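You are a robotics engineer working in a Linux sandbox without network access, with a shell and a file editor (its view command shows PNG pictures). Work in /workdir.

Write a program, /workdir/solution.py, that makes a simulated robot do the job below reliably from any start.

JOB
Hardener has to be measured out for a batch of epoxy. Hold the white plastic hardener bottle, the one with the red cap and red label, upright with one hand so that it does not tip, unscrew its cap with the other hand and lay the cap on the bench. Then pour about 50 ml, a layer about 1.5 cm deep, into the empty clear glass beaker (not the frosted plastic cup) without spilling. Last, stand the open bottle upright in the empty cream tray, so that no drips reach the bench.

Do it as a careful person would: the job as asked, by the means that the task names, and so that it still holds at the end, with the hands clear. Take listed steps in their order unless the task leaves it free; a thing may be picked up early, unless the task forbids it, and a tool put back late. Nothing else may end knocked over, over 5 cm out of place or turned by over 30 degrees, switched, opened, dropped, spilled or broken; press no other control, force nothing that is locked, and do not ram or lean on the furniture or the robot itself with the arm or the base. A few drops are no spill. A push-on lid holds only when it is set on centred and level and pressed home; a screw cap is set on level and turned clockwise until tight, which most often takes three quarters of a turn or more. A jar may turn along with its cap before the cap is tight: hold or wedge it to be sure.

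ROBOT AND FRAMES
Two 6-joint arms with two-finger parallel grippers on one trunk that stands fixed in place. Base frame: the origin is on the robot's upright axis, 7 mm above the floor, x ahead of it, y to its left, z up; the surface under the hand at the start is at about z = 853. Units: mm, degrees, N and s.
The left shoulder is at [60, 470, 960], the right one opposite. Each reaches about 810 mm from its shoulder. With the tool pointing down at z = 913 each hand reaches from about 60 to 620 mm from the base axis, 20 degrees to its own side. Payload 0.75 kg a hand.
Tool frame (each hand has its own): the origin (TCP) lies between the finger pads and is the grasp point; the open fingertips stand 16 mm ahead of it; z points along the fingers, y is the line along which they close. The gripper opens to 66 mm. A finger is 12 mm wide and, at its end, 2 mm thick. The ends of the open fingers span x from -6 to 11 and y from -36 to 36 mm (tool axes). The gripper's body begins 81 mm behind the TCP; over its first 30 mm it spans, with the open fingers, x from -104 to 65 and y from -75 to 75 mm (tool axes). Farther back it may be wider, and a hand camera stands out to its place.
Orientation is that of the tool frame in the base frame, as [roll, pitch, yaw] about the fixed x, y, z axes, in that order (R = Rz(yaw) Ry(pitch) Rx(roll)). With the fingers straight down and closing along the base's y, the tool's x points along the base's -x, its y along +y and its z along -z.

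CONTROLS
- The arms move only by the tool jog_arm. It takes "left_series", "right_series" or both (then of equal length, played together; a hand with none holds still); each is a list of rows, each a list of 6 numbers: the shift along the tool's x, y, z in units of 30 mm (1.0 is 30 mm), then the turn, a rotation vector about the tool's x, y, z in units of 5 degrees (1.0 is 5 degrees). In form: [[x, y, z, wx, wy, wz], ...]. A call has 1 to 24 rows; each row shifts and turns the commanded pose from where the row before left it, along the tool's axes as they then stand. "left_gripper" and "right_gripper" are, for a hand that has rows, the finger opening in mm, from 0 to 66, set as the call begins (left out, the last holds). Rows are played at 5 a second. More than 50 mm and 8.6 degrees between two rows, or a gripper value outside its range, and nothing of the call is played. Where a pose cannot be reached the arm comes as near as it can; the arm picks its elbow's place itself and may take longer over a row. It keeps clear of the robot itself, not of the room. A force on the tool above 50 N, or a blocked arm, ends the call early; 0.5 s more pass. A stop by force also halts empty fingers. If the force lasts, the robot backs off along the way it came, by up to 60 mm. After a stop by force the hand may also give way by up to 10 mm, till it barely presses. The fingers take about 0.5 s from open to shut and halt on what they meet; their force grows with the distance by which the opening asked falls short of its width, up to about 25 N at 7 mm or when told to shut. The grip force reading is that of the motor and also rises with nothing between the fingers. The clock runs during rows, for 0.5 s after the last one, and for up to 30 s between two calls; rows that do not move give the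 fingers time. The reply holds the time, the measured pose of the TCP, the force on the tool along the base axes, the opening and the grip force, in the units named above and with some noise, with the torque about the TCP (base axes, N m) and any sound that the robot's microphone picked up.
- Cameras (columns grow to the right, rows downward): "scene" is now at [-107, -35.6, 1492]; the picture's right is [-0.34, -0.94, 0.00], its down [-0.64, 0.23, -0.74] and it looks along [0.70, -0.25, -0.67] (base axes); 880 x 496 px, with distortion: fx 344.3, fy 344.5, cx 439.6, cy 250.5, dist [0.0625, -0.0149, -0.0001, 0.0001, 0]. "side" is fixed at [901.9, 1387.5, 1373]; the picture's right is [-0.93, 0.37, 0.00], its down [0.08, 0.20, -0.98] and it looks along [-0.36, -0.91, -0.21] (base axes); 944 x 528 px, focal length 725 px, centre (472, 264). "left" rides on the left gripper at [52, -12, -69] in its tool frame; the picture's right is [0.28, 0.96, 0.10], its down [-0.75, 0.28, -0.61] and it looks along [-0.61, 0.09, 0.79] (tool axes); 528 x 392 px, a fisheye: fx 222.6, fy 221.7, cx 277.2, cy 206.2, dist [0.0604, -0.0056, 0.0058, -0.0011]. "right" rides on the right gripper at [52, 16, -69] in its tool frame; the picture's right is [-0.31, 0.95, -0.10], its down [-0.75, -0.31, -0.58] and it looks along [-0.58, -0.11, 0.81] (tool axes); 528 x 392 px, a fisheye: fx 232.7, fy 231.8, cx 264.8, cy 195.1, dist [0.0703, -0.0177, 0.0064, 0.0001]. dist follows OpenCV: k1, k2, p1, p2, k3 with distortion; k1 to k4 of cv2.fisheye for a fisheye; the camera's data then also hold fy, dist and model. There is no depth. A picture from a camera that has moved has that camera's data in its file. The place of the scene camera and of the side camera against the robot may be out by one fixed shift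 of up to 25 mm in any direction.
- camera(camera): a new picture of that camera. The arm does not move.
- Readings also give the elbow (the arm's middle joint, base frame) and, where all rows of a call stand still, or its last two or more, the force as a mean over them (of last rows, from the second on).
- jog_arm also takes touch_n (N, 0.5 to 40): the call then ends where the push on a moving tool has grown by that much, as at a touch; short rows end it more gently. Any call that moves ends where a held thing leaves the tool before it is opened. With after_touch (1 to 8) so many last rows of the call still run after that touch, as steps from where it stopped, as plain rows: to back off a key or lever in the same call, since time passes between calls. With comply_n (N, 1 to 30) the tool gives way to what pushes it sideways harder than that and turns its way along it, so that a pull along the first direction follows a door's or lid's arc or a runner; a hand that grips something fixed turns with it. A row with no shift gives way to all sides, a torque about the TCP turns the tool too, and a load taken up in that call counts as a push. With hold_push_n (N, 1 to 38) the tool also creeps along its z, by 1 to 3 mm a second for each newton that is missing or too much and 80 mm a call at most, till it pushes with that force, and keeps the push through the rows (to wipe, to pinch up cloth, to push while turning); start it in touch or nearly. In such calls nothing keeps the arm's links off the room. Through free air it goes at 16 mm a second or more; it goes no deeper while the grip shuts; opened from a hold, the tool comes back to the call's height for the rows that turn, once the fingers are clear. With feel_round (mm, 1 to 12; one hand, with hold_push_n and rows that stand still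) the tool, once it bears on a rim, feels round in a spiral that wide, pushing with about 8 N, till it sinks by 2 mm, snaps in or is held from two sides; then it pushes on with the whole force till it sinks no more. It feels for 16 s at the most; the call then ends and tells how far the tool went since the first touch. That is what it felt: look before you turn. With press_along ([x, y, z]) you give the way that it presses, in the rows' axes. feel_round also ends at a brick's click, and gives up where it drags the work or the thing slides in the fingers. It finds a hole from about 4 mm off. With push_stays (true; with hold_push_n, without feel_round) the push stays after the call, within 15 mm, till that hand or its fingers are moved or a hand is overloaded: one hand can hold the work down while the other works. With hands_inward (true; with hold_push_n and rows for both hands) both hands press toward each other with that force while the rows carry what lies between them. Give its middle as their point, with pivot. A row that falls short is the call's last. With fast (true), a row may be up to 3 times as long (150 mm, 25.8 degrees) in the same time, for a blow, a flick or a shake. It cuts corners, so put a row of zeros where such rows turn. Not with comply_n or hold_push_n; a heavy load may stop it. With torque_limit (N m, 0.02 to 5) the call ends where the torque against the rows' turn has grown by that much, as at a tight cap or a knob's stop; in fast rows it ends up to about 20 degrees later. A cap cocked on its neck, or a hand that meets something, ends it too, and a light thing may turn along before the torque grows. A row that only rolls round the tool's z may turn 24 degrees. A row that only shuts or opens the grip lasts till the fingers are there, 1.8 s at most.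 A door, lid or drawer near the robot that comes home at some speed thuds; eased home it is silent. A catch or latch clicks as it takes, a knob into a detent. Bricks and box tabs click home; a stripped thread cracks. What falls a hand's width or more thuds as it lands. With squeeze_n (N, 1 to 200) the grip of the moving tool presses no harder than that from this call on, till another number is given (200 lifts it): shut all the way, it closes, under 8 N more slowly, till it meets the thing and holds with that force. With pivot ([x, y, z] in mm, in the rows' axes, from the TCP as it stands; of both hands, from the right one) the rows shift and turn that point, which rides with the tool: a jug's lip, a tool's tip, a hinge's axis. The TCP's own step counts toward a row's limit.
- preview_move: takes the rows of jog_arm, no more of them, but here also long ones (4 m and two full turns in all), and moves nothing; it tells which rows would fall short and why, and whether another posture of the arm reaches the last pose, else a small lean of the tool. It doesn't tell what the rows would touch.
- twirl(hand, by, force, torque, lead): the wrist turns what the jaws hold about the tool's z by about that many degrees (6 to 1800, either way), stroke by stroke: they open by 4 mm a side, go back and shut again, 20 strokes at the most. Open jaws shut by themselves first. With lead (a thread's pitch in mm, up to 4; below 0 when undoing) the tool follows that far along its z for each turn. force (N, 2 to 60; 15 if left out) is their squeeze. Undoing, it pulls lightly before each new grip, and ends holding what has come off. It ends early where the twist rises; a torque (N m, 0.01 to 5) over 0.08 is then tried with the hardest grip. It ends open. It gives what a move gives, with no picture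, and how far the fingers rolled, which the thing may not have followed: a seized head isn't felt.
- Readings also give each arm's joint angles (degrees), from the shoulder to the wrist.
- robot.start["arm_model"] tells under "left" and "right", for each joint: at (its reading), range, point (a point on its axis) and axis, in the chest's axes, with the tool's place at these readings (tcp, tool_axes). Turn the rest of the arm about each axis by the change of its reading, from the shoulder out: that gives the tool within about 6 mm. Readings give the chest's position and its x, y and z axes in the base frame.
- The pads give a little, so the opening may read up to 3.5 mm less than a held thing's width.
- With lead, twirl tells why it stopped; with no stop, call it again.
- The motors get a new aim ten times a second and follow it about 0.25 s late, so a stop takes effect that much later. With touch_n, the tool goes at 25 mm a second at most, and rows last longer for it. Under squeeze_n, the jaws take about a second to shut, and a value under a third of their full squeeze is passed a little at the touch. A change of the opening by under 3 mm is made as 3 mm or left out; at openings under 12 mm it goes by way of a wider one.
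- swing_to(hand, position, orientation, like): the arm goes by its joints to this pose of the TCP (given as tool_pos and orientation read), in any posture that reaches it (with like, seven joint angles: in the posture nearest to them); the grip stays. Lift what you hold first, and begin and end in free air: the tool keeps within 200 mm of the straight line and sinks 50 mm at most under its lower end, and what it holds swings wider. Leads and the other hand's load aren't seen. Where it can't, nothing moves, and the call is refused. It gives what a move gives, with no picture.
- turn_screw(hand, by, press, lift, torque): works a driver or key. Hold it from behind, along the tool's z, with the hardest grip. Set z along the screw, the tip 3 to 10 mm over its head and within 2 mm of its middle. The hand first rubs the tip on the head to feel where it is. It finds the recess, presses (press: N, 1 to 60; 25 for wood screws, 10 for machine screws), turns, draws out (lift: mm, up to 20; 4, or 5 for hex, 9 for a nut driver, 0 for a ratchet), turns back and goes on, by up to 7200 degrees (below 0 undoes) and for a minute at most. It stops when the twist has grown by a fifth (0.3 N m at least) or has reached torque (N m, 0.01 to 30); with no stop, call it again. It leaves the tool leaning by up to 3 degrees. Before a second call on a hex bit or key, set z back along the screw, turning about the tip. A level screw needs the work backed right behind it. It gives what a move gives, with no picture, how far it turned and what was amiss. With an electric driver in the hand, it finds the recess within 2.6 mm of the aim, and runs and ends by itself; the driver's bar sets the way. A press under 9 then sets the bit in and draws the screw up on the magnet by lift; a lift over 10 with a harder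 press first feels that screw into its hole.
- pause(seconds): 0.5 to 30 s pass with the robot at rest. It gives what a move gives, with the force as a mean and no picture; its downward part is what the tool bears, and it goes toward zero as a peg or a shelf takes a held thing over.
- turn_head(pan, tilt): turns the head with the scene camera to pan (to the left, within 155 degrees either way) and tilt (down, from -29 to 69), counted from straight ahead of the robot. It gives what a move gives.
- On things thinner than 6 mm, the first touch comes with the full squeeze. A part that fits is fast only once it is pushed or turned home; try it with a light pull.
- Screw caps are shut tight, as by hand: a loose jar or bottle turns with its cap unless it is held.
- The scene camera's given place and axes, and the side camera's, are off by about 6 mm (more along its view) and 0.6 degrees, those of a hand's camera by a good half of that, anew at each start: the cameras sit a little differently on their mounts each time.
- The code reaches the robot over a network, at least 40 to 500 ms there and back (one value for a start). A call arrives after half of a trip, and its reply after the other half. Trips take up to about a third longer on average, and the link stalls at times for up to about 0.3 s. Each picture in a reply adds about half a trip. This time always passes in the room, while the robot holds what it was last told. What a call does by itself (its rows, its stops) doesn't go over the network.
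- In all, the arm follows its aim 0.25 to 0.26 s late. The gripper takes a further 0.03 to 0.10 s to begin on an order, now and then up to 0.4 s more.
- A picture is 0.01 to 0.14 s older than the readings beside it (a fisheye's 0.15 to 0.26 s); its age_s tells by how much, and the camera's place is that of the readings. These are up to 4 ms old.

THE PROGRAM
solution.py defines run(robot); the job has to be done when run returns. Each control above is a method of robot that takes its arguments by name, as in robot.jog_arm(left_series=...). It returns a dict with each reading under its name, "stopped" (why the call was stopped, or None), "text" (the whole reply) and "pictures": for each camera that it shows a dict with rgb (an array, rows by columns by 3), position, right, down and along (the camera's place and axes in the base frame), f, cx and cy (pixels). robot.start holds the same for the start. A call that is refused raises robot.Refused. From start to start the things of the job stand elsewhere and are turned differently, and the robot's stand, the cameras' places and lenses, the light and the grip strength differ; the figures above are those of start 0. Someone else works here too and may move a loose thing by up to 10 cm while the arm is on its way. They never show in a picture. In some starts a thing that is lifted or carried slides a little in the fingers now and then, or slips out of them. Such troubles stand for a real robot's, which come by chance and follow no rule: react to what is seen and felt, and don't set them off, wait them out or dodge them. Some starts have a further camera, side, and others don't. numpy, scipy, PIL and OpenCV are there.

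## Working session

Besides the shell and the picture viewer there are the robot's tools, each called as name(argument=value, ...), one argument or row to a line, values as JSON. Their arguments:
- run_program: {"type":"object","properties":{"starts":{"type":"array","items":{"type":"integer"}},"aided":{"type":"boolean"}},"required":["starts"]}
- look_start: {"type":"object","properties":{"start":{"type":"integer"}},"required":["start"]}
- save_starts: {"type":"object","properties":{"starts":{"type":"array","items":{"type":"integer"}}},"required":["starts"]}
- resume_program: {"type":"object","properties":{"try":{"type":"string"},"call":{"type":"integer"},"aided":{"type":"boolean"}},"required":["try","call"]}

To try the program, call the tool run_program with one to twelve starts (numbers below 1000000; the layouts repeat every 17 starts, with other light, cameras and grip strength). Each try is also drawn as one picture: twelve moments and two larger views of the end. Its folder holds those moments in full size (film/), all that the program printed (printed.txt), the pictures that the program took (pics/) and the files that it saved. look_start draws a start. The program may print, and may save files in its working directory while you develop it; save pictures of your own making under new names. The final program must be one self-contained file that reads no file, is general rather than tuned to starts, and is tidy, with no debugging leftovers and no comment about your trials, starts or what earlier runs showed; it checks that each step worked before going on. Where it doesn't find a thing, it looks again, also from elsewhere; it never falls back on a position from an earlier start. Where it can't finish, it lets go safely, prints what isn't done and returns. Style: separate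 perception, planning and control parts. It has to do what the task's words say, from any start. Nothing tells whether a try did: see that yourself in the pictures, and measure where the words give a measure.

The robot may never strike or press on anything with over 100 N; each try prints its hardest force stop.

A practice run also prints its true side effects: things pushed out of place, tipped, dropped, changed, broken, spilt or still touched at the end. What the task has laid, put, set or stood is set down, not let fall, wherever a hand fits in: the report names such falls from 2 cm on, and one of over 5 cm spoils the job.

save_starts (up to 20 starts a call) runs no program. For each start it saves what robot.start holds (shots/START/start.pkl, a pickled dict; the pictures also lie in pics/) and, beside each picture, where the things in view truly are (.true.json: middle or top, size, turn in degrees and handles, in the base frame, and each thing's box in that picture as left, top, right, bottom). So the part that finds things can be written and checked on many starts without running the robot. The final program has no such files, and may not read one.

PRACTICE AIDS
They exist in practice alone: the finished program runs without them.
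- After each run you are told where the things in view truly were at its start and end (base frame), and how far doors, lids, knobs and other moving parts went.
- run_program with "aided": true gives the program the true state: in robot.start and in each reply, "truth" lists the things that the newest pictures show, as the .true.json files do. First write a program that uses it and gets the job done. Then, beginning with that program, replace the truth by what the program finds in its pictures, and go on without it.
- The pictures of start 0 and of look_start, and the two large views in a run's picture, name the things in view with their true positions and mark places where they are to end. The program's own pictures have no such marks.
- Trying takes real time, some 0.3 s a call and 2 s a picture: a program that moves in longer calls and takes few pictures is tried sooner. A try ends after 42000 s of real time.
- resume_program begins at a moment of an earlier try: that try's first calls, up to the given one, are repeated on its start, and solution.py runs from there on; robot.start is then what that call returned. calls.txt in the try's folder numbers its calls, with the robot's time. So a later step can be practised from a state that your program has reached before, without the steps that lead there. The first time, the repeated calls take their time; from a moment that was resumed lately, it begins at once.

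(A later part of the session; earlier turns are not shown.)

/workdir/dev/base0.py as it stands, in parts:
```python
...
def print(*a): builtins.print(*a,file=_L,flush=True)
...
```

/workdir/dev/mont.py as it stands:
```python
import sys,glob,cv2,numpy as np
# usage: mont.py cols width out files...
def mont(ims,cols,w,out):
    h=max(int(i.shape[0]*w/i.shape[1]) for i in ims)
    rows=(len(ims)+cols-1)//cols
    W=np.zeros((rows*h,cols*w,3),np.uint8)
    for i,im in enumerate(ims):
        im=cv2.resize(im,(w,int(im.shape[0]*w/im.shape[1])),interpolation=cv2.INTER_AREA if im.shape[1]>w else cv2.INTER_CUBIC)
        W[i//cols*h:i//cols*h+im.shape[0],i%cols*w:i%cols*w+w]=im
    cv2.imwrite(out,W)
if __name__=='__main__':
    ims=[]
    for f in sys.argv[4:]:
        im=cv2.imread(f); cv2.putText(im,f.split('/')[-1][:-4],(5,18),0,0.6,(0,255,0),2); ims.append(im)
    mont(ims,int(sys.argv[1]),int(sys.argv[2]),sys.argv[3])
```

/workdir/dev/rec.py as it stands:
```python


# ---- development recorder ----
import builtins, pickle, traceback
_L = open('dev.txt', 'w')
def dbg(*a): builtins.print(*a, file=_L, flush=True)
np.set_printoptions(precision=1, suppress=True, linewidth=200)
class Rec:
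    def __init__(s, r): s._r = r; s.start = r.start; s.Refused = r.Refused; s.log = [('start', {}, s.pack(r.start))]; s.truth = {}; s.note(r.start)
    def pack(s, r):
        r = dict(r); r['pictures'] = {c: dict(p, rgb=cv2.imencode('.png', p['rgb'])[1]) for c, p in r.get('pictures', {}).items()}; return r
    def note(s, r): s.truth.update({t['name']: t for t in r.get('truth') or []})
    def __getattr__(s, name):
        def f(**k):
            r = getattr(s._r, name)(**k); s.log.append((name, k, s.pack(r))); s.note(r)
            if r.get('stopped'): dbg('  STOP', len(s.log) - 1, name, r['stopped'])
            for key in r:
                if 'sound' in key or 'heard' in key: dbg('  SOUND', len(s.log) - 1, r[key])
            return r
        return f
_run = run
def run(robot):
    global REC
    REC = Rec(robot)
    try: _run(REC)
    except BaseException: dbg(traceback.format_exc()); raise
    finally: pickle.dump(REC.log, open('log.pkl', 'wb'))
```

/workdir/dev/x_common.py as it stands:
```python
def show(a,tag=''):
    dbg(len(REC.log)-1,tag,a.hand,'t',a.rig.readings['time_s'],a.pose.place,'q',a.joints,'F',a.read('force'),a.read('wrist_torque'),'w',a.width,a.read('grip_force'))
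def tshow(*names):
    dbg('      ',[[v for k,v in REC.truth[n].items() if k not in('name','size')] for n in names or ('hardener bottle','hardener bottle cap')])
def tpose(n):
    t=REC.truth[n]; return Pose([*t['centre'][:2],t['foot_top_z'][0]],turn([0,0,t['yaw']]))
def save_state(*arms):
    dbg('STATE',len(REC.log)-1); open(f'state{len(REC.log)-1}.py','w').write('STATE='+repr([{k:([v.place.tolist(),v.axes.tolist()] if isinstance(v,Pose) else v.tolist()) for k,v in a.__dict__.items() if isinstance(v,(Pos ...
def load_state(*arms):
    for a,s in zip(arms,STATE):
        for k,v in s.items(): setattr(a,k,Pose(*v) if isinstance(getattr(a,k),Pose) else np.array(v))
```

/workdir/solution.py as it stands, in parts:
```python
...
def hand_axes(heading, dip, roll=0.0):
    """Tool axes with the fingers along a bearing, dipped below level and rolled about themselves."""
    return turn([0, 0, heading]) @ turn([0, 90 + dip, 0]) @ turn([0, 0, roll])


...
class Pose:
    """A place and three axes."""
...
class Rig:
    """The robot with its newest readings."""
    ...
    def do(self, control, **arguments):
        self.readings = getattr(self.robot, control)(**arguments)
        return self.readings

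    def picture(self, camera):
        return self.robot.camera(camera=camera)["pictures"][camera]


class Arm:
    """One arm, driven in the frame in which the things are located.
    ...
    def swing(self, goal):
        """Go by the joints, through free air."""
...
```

```bash
cd /workdir; P=runs/007_start13/pics; python3 dev/mont.py 4 480 /tmp/m.png $P/119_right.png $P/122_right.png $P/124_right.png $P/126_right.png $P/128_right.png $P/131_right.png $P/133_right.png $P/135_right.png $P/137_right.png $P/142_right.png $P/144_right.png $P/146_right.png $P/151_right.png $P/153_right.png $P/155_right.png $P/160_right.png; tail -45 runs/007_start13/dev.txt | cut -c1-260
```

```text
11 20 right t 112.5 [ 359.4 -370.4  887.2] q [ 17.9   1.1 123.9   1.7  52.8   1.1] F [4.1, 1.5, 7.0] [-0.1, 0.28, 0.0] w 34.1 25.8
       [[[364.0, -370.0, 880.0], 166.0, 1, [871.0, 888.0]]]
12 16 right t 113.9 [ 359.8 -370.1  883.6] q [ 18.    1.6 124.1   1.5  52.1   1.2] F [2.0, 0.9, 7.4] [-0.13, 0.33, -0.03] w 34.1 26.3
       [[[364.0, -370.0, 876.0], 166.0, 1, [868.0, 884.0]]]
13 12 right t 115.3 [ 360.2 -370.1  883.1] q [ 17.9   1.6 124.2   1.6  51.7   1. ] F [4.4, 0.6, 23.2] [0.06, 0.88, 0.11] w 34.1 26.2
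       [[[364.0, -370.0, 876.0], 166.0, 1, [867.0, 884.0]]]
14 8 right t 117.1 [ 360.1 -370.3  883.1] q [ 17.9   1.5 124.3   1.6  51.6   0.8] F [-3.0, -1.0, 29.0] [0.02, 0.76, 0.21] w 34.1 25.4
       [[[364.0, -370.0, 876.0], 166.0, 1, [867.0, 884.0]]]
       [[[328.0, -196.0, 941.0], -162.0, 0, [867.0, 1015.0]], [[365.0, -371.0, 875.0], 167.0, 0, [867.0, 883.0]]]
20  left t 127.4 [ 331.8 -201.3 1043.1] q [-69.4  41.3  60.9  -2.9   0.7   5.6] F [-1.4, 3.0, -13.1] [-0.35, -0.18, 0.01] w 55.7 25.2
22  left t 131.2 [ 413.1  138.8 1073.5] q [-58.   -1.8 122.  -60.3 -35.6  52.3] F [9.2, -15.0, -3.3] [0.05, 0.2, -0.27] w 55.7 25.4
  register right 0.34 moved [-1.6 -3.9 -5.3] chi 3.2
     errors [ 0.4  1.2  0.2 -1.4  1.2 -0.8  4.4 -1.4  7.4] rest [ 0.1 -1.5 -2.8] [-0.5  0.9 -0.1]
27  left t 143.2 [ 426.9  175.4 1004.4] q [-51.1   3.  132.9 -34.7 -41.2  65.8] F [1.5, -1.5, 5.3] [0.12, 0.33, -0.26] w 55.7 25.8
       [[[418.0, 182.0, 1002.0], -129.0, 40, [923.0, 1080.0]], [[390.0, 119.0, 914.0], -159.0, 0, [867.0, 962.0]]]
STATE 30
32 44 left t 145.3 [428.1 177.2 989.5] q [-50.7   5.2 133.8 -32.6 -43.3  67.1] F [0.5, -1.7, 5.6] [0.06, 0.49, -0.04] w 55.7 25.3
       [[[420.0, 184.0, 987.0], -131.0, 44, [910.0, 1064.0]], [[390.0, 119.0, 914.0], -159.0, 0, [867.0, 962.0]]]
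34 48 left t 147.1 [429.6 179.6 984.8] q [-49.9   5.9 134.4 -30.3 -44.1  69.6] F [2.1, -3.6, 5.0] [-0.09, 0.27, 0.04] w 55.7 25.8
       [[[421.0, 187.0, 983.0], -133.0, 49, [909.0, 1058.0]], [[390.0, 119.0, 914.0], -159.0, 0, [867.0, 962.0]]]
36 52 left t 148.8 [431.  182.4 981.8] q [-49.7   5.9 134.4 -31.1 -43.5  74.1] F [1.0, 0.7, -12.4] [-0.02, -0.02, -0.05] w 55.7 25.8
       [[[423.0, 191.0, 981.0], -136.0, 52, [908.0, 1054.0]], [[390.0, 119.0, 914.0], -159.0, 0, [867.0, 962.0]]]
38 56 left t 150.6 [431.5 181.3 985.6] q [-49.4   5.7 134.4 -29.5 -43.6  76.6] F [-0.5, -1.4, -13.0] [-0.26, -0.12, 0.18] w 55.7 25.3
       [[[424.0, 190.0, 985.0], -138.0, 56, [915.0, 1055.0]], [[390.0, 119.0, 914.0], -159.0, 0, [867.0, 962.0]]]
40 60 left t 152.4 [433.3 183.6 984.8] q [-49.    5.7 134.4 -29.5 -43.5  81. ] F [-7.2, 7.9, 0.3] [-0.06, 0.14, 0.0] w 55.7 26.2
       [[[426.0, 192.0, 985.0], -142.0, 60, [918.0, 1052.0]], [[390.0, 119.0, 914.0], -159.0, 0, [867.0, 962.0]]]
42 64 left t 154.1 [434.8 185.1 984.8] q [-48.5   5.6 134.4 -28.9 -43.1  84.6] F [-1.2, -1.0, -14.4] [-0.32, -0.27, 0.21] w 55.7 25.5
       [[[427.0, 194.0, 985.0], -146.0, 64, [921.0, 1050.0]], [[390.0, 119.0, 914.0], -159.0, 0, [867.0, 962.0]]]
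44 68 left t 155.9 [434.9 185.4 988.6] q [-48.7   5.1 134.2 -30.1 -42.7  90. ] F [-3.0, 1.4, -14.8] [-0.23, -0.33, 0.09] w 55.7 25.3
       [[[428.0, 195.0, 990.0], -151.0, 68, [929.0, 1050.0]], [[390.0, 119.0, 914.0], -159.0, 0, [867.0, 962.0]]]
46 72 left t 157.7 [437.2 186.2 991.2] q [-48.3   4.9 133.9 -29.6 -42.3  93.5] F [-1.6, -1.5, -13.8] [-0.26, -0.27, 0.24] w 55.7 25.4
       [[[430.0, 195.0, 993.0], -156.0, 72, [936.0, 1050.0]], [[390.0, 119.0, 914.0], -159.0, 0, [867.0, 962.0]]]
51 76 left t 159.9 [436.9 185.8 993.8] q [-48.1   4.3 133.7 -29.5 -41.3  98. ] F [0.1, 2.5, -10.1] [0.15, 0.38, -0.21] w 55.7 25.4
       [[[430.0, 195.0, 996.0], -166.0, 76, [943.0, 1049.0]], [[390.0, 119.0, 914.0], -159.0, 0, [867.0, 962.0]]]
53 80 left t 161.7 [437. 184. 997.] q [-48.2   4.  133.4 -29.5 -40.8 102.1] F [-1.8, 2.1, -15.1] [-0.2, -0.35, 0.08] w 55.7 24.7
       [[[430.0, 193.0, 1000.0], -176.0, 80, [951.0, 1048.0]], [[390.0, 119.0, 914.0], -159.0, 0, [867.0, 962.0]]]
55 84 left t 163.4 [437.4 183.7 999.2] q [-48.3   3.8 133.1 -30.5 -40.4 107. ] F [-1.3, 1.3, -14.7] [-0.2, -0.37, 0.08] w 55.7 25.4
       [[[431.0, 193.0, 1003.0], 171.0, 83, [958.0, 1047.0]], [[390.0, 119.0, 914.0], -159.0, 0, [867.0, 962.0]]]
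60 88 left t 165.7 [ 440.9  186.3 1001.8] q [-47.9   3.7 132.7 -31.1 -40.4 111.6] F [-0.2, 1.5, -14.8] [-0.16, -0.38, 0.07] w 55.7 25.8
       [[[434.0, 195.0, 1005.0], 156.0, 87, [966.0, 1045.0]], [[390.0, 119.0, 914.0], -159.0, 0, [867.0, 962.0]]]
62 92 left t 167.4 [ 437.   180.1 1003.8] q [-48.8   3.4 132.3 -31.5 -39.5 116.3] F [-0.3, 1.1, -13.4] [0.0, 0.03, -0.09] w 55.4 25.3
       [[[431.0, 189.0, 1008.0], 140.0, 91, [970.0, 1047.0]], [[390.0, 119.0, 914.0], -159.0, 0, [867.0, 962.0]]]
64 96 left t 169.2 [ 438.   181.9 1009. ] q [-48.6   2.8 132.2 -31.9 -39.4 120.7] F [-1.4, 1.0, -12.7] [-0.14, -0.22, 0.07] w 55.4 24.9
       [[[432.0, 191.0, 1014.0], 126.0, 95, [971.0, 1057.0]], [[390.0, 119.0, 914.0], -159.0, 0, [867.0, 962.0]]]
       [[[418.0, 181.0, 1000.0], -129.0, 40, [922.0, 1078.0]], [[390.0, 119.0, 914.0], -159.0, 0, [867.0, 962.0]]]
```

View /tmp/m.png

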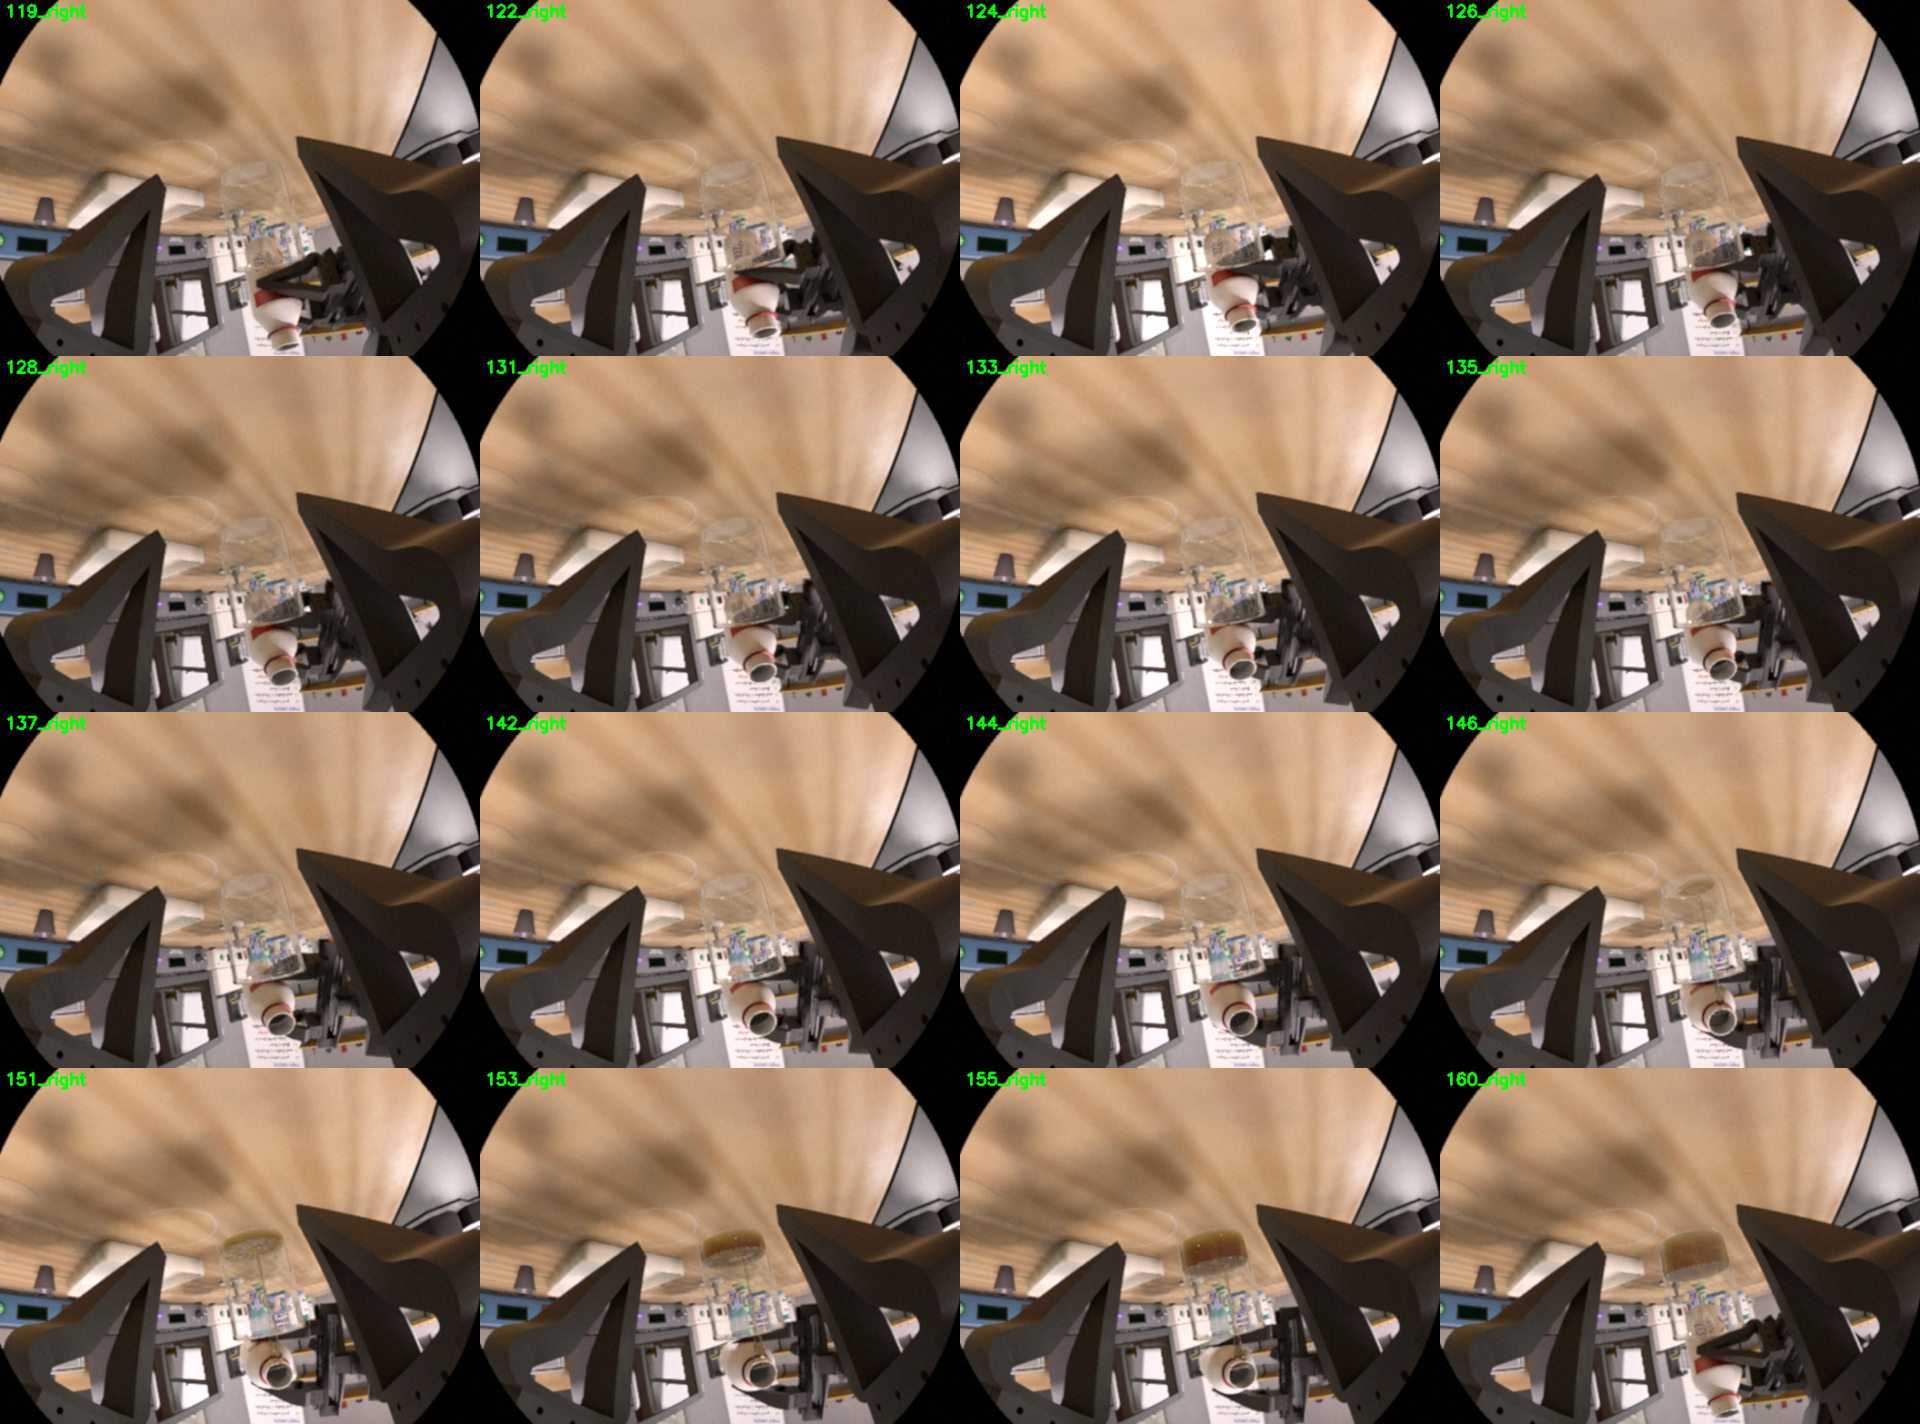

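```bash
cd /workdir; cat > /tmp/z.py <<'E'
import cv2,sys
sys.path.insert(0,'/workdir/dev')
from mont import mont
P='runs/007_start13/pics/'
ims=[]
for n in (144,146,151,153,155,160):
    im=cv2.imread(P+f'{n}_right.png')[160:380,210:350][::-1,::-1]; ims.append(im.copy())
mont(ims,6,320,'/tmp/m.png')
ims=[]
for n in ('138_left','147_left','156_left'):
    ims.append(cv2.imread(P+n+'.png'))
for n in ('139_scene','148_scene','157_scene'):
    ims.append(cv2.imread(P+n+'.png')[150:310,270:485])
mont(ims,3,640,'/tmp/m2.png')
E
python3 /tmp/z.py; cat runs/007_start13/calls.txt | tail -30 | cut -c1-200
```

```text
110 154.2 s camera
111 155.9 s jog_arm
112 156.0 s camera
113 157.7 s jog_arm
114 157.7 s camera
115 157.9 s camera
116 158.1 s camera
117 158.2 s camera
118 159.9 s jog_arm
119 160.0 s camera
120 161.7 s jog_arm
121 161.8 s camera
122 163.4 s jog_arm
123 163.5 s camera
124 163.7 s camera
125 163.8 s camera
126 164.0 s camera
127 165.7 s jog_arm
128 165.8 s camera
129 167.4 s jog_arm
130 167.5 s camera
131 169.2 s jog_arm
132 169.3 s camera
133 169.4 s camera
134 169.6 s camera
135 169.7 s camera
136 173.4 s jog_arm
137 173.5 s camera
138 173.6 s camera
139 173.8 s camera
```

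View /tmp/m.png

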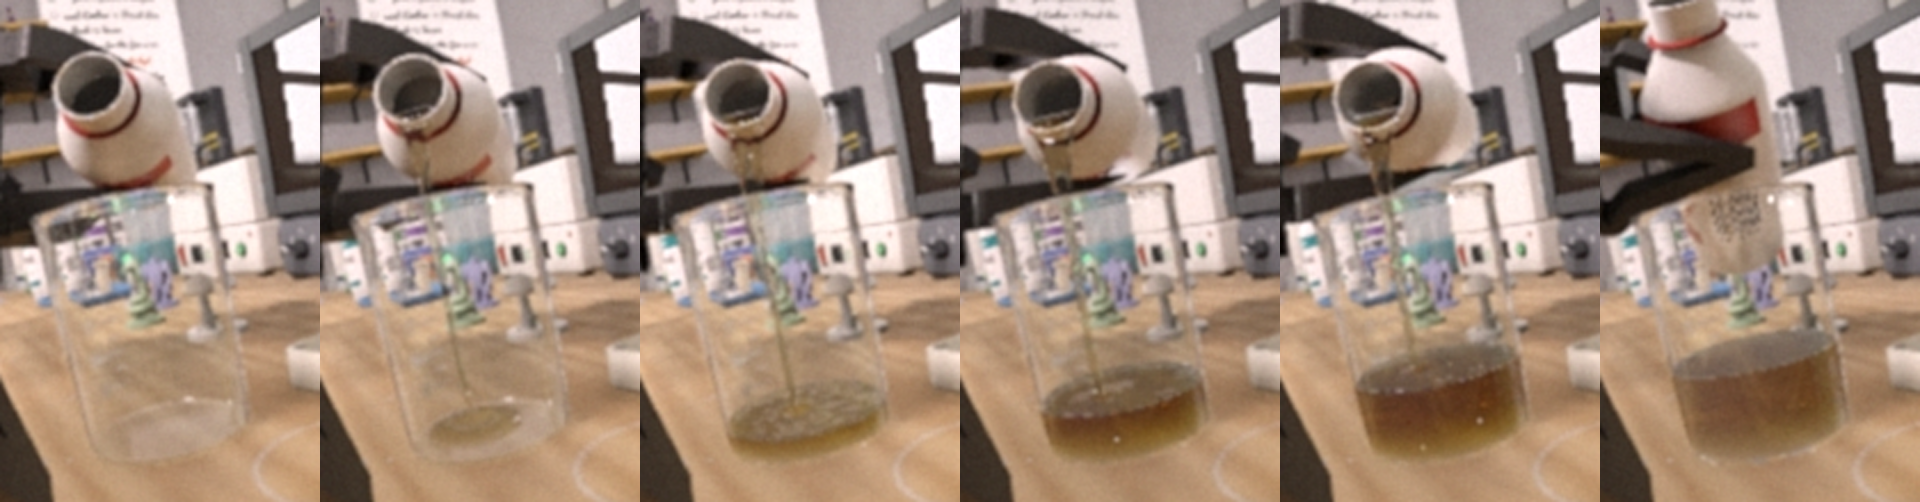

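View /tmp/m2.png

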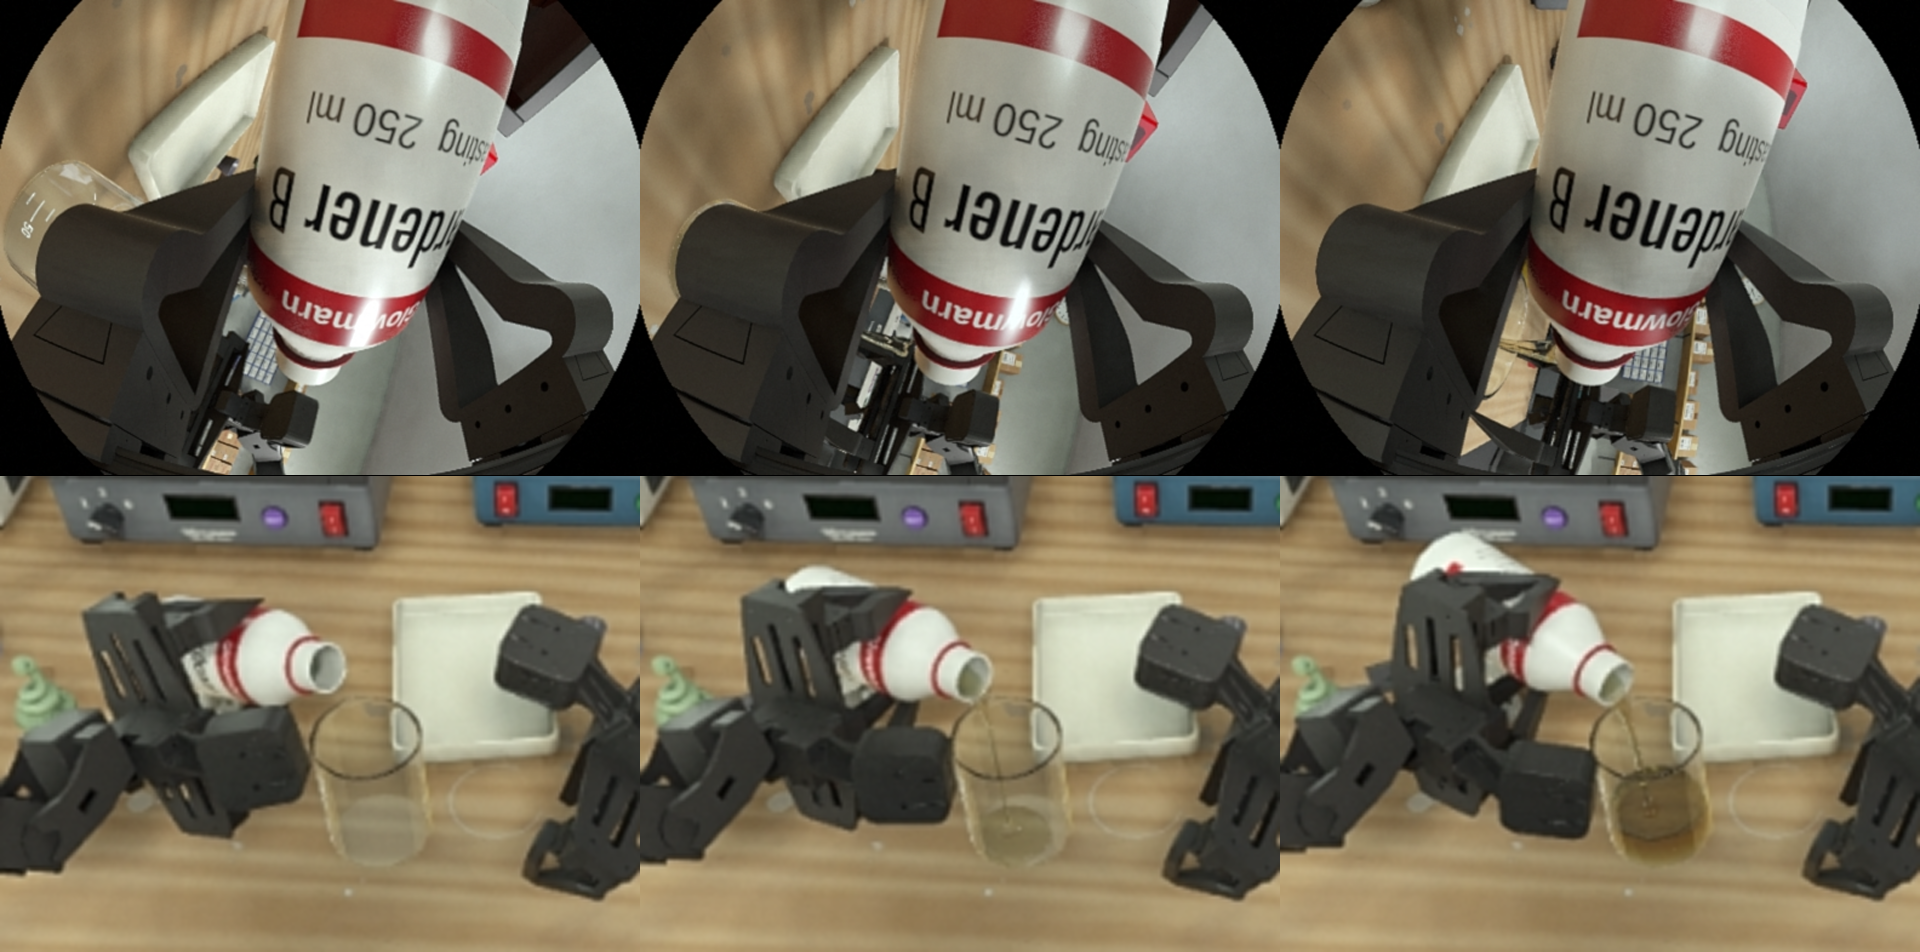

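```bash
cd /workdir; cat show_truth.py; python3 - <<'E'
import json,glob,numpy as np
for s in range(17):
    T={}
    for f in glob.glob(f'shots/{s}/pics/*.true.json')+glob.glob(f'shots/{s}/*.true.json'):
        d=json.load(open(f))
        for t in (d if isinstance(d,list) else d.get('things',d.get('truth',[]))): T[t['name']]=t
    if s==0: print(list(T)); print(T['lab beaker']); print(T['finished tray'])
    b,k,y=[np.array(T[n]['centre'][:2]) for n in ('hardener bottle','lab beaker','finished tray')]
    print(s,'b',b,'k',k,'y',y,T['finished tray']['yaw'],'z',T['hardener bottle']['foot_top_z'][0],'L',int(np.linalg.norm(b-[60,470])),'R',int(np.linalg.norm(b-[60,-470])),'kL',int(np.linalg.norm(k-[60,470])),'kR',int(np.linalg.norm(k-[60,-470])),'yL',int(np.linalg.norm(y-[60,470])),'ky',int(np.linalg.norm(y-k)),'bk',int(np.linalg.norm(b-k)))
E
ls shots shots/0 shots/0/pics
```

```text
import json,glob,pickle,sys
for s in range(17):
    T={}
    for f in glob.glob(f'shots/{s}/pics/*.true.json'):
        for t in json.load(open(f))['things']: T[t['name']]=t
    st=pickle.load(open(f'shots/{s}/start.pkl','rb'))
    print('==',s, st['left_tool_pos'],st['right_tool_pos'],st['head pan, tilt'],list(st['pictures']), st['chest position'])
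    for n,t in T.items():
        print('   ',n,t.get('centre',t.get('top')),t.get('size'),t.get('yaw'))
['hardener bottle', 'resin bench', 'lab beaker', 'finished tray', 'hardener bottle cap', 'mushroom print', 'sponge', 'serpent print', 'measuring cup', 'brass nozzle block', 'curing box door', 'airbrush cup']
{'name': 'lab beaker', 'centre': [365.0, 122.0, 900.0], 'size': [75.0, 71.0, 95.0], 'yaw': -163.0, 'tilt': 0, 'foot_top_z': [853.0, 948.0], 'box': [267, 124, 318, 190]}
{'name': 'finished tray', 'centre': [544.0, 81.0, 863.0], 'size': [170.0, 120.0, 20.0], 'yaw': 58.0, 'tilt': 0, 'foot_top_z': [853.0, 873.0], 'box': [198, 170, 290, 248]}
0 b [ 365. -132.] k [365. 122.] y [544.  81.] 58.0 z 853.0 L 674 R 455 kL 462 kR 665 yL 620 ky 183 bk 254
1 b [ 438. -144.] k [392. 157.] y [590. 205.] -114.0 z 856.0 L 721 R 499 kL 456 kR 709 yL 592 ky 203 bk 304
2 b [ 451. -202.] k [447.  41.] y [610. 219.] 103.0 z 852.0 L 777 R 474 kL 577 kR 641 yL 604 ky 241 bk 243
3 b [413. -43.] k [310. 155.] y [486. 191.] -59.0 z 870.0 L 622 R 554 kL 402 kR 673 yL 509 ky 179 bk 223
4 b [ 392. -156.] k [426.  84.] y [606. 149.] -80.0 z 858.0 L 708 R 456 kL 531 kR 663 yL 633 ky 191 bk 242
5 b [ 479. -168.] k [482.  65.] y [640. 161.] 172.0 z 852.0 L 763 R 516 kL 584 kR 681 yL 657 ky 184 bk 233
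6 b [ 501. -118.] k [488. 124.] y [671. 157.] 162.0 z 857.0 L 735 R 564 kL 550 kR 732 yL 686 ky 185 bk 242
7 b [ 390. -102.] k [379. 163.] y [452. 309.] 99.0 z 854.0 L 660 R 494 kL 442 kR 708 yL 423 ky 163 bk 265
8 b [ 295. -196.] k [398. 119.] y [583. 107.] -41.0 z 856.0 L 706 R 360 kL 487 kR 679 yL 636 ky 185 bk 331
9 b [416. -67.] k [395.  35.] y [677. 244.] -89.0 z 863.0 L 644 R 537 kL 549 kR 606 yL 657 ky 351 bk 104
10 b [ 503. -299.] k [484. -59.] y [457. 135.] -89.0 z 863.0 L 887 R 474 kL 677 kR 590 yL 519 ky 195 bk 240
11 b [ 403. -152.] k [437. 168.] y [654. 136.] -11.0 z 866.0 L 710 R 467 kL 483 kR 741 yL 681 ky 219 bk 321
12 b [455. -71.] k [429.  24.] y [654. 129.] 101.0 z 851.0 L 669 R 561 kL 578 kR 616 yL 684 ky 248 bk 98
13 b [ 328. -195.] k [390. 119.] y [538.  64.] -174.0 z 867.0 L 716 R 383 kL 481 kR 675 yL 627 ky 157 bk 320
14 b [ 395. -133.] k [490.  80.] y [573. 228.] 141.0 z 858.0 L 689 R 475 kL 580 kR 698 yL 567 ky 169 bk 233
15 b [418. -82.] k [355. 156.] y [619. 106.] -52.0 z 854.0 L 657 R 527 kL 430 kR 692 yL 667 ky 268 bk 246
16 b [ 353. -129.] k [300. 208.] y [588. 156.] -62.0 z 852.0 L 666 R 449 kL 355 kR 719 yL 614 ky 292 bk 341
shots:
0
1
10
1003
1004
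11
12
13
14
15
16
17
18
2
3
34
35
4
5
6
7
8
9

shots/0:
pics
start.pkl

shots/0/pics:
000_left.json
000_left.png
000_left.true.json
000_right.json
000_right.png
000_right.true.json
000_scene.json
000_scene.png
000_scene.true.json
000_side.json
000_side.png
000_side.true.json
```

```bash
cd /workdir; python3 - <<'E'
import cv2,sys,glob
sys.path.insert(0,'dev')
from mont import mont
ims=[]
for s in range(17):
    im=cv2.imread(glob.glob(f'shots/{s}/pics/*scene.png')[0])[60:400,60:660].copy(); cv2.putText(im,str(s),(5,25),0,1,(0,255,0),2); ims.append(im)
mont(ims[:9],3,640,'/tmp/m.png'); mont(ims[9:],3,640,'/tmp/m2.png')
E
```

```text
(no output)
```

View /tmp/m.png

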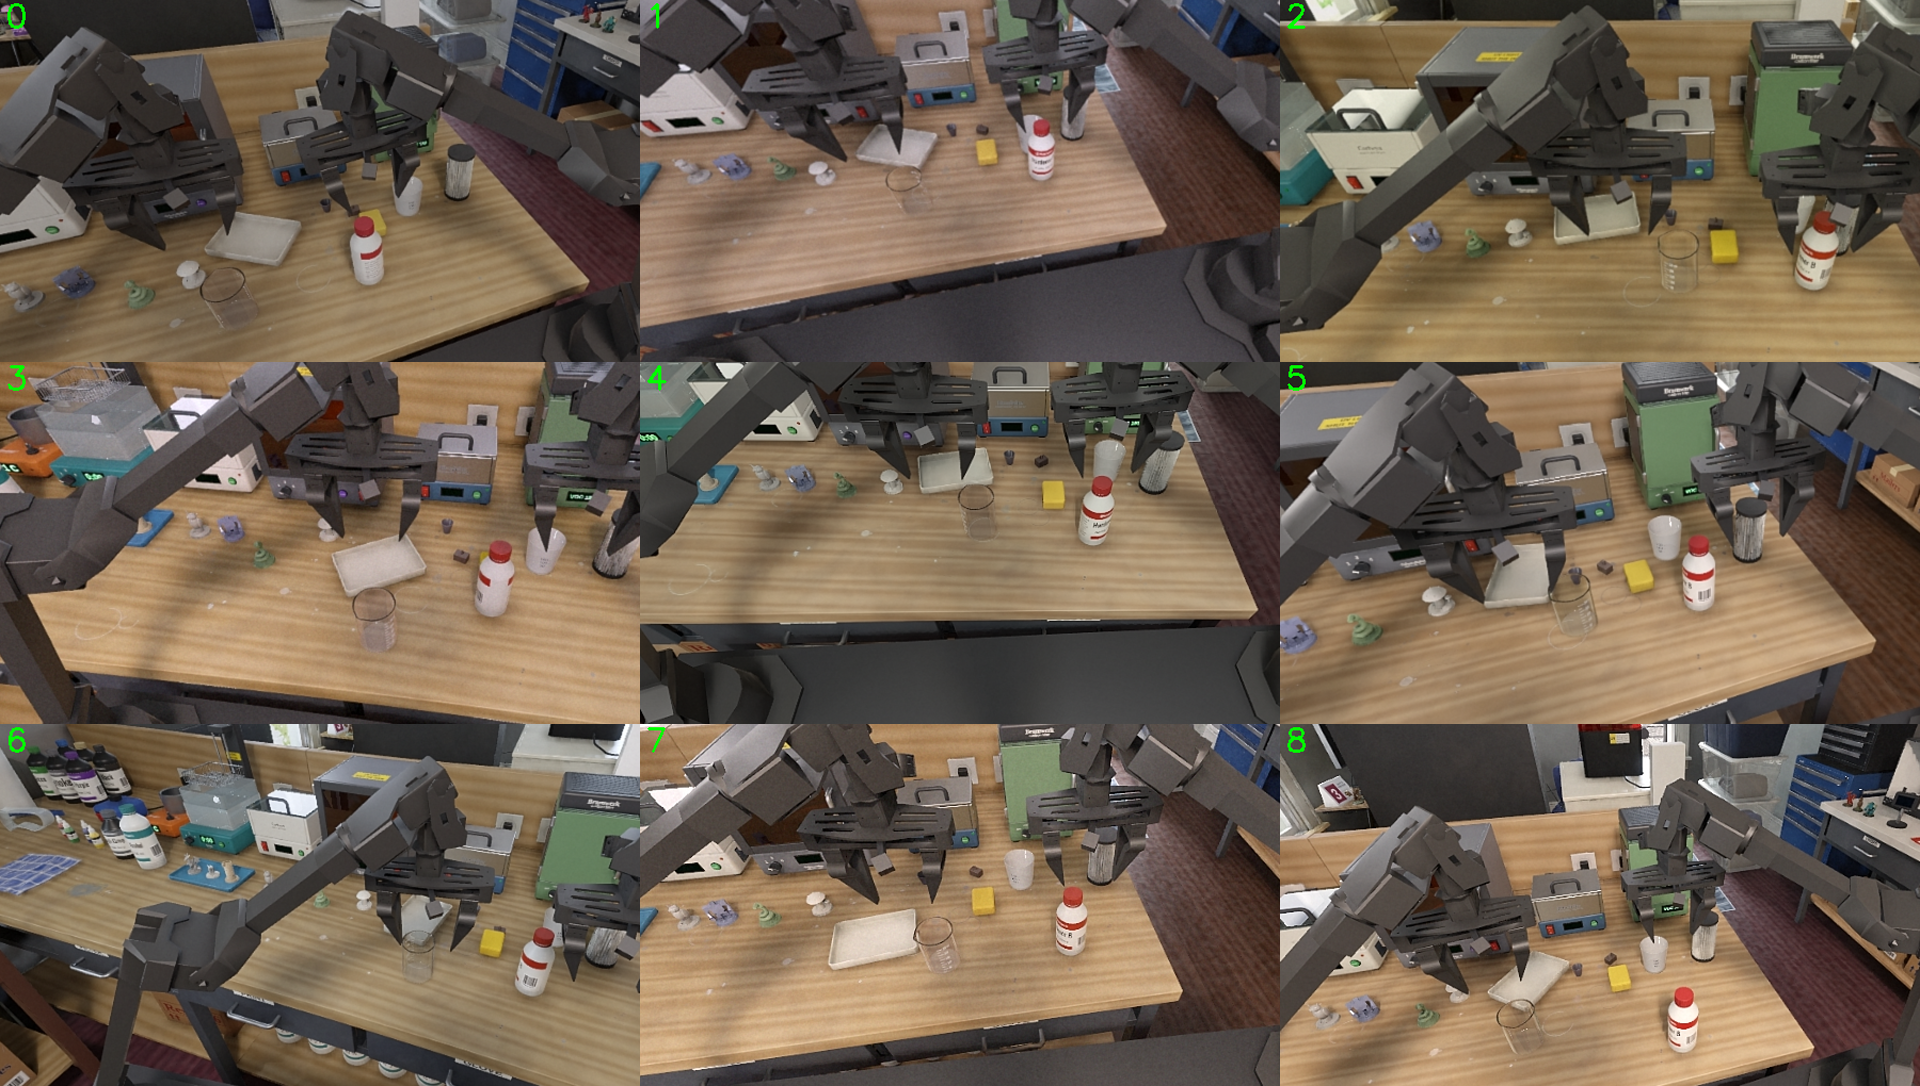

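```bash
cd /workdir/dev; cat > e5.py <<'E'
def run(robot):
    rig=Rig(robot); L,R=Arm(rig,'left'),Arm(rig,'right')
    L.swing(Pose([250,400,1130],hand_axes(-55,75))); R.swing(Pose([250,-400,1130],hand_axes(55,75)))
    rig.do('turn_head',pan=0,tilt=48)
    for c in ('scene','left','right'): rig.picture(c)
E
cat p[0-9][0-9]_*.py x_common.py e5.py rec.py > ../solution.py
```

```text
(no output)
```

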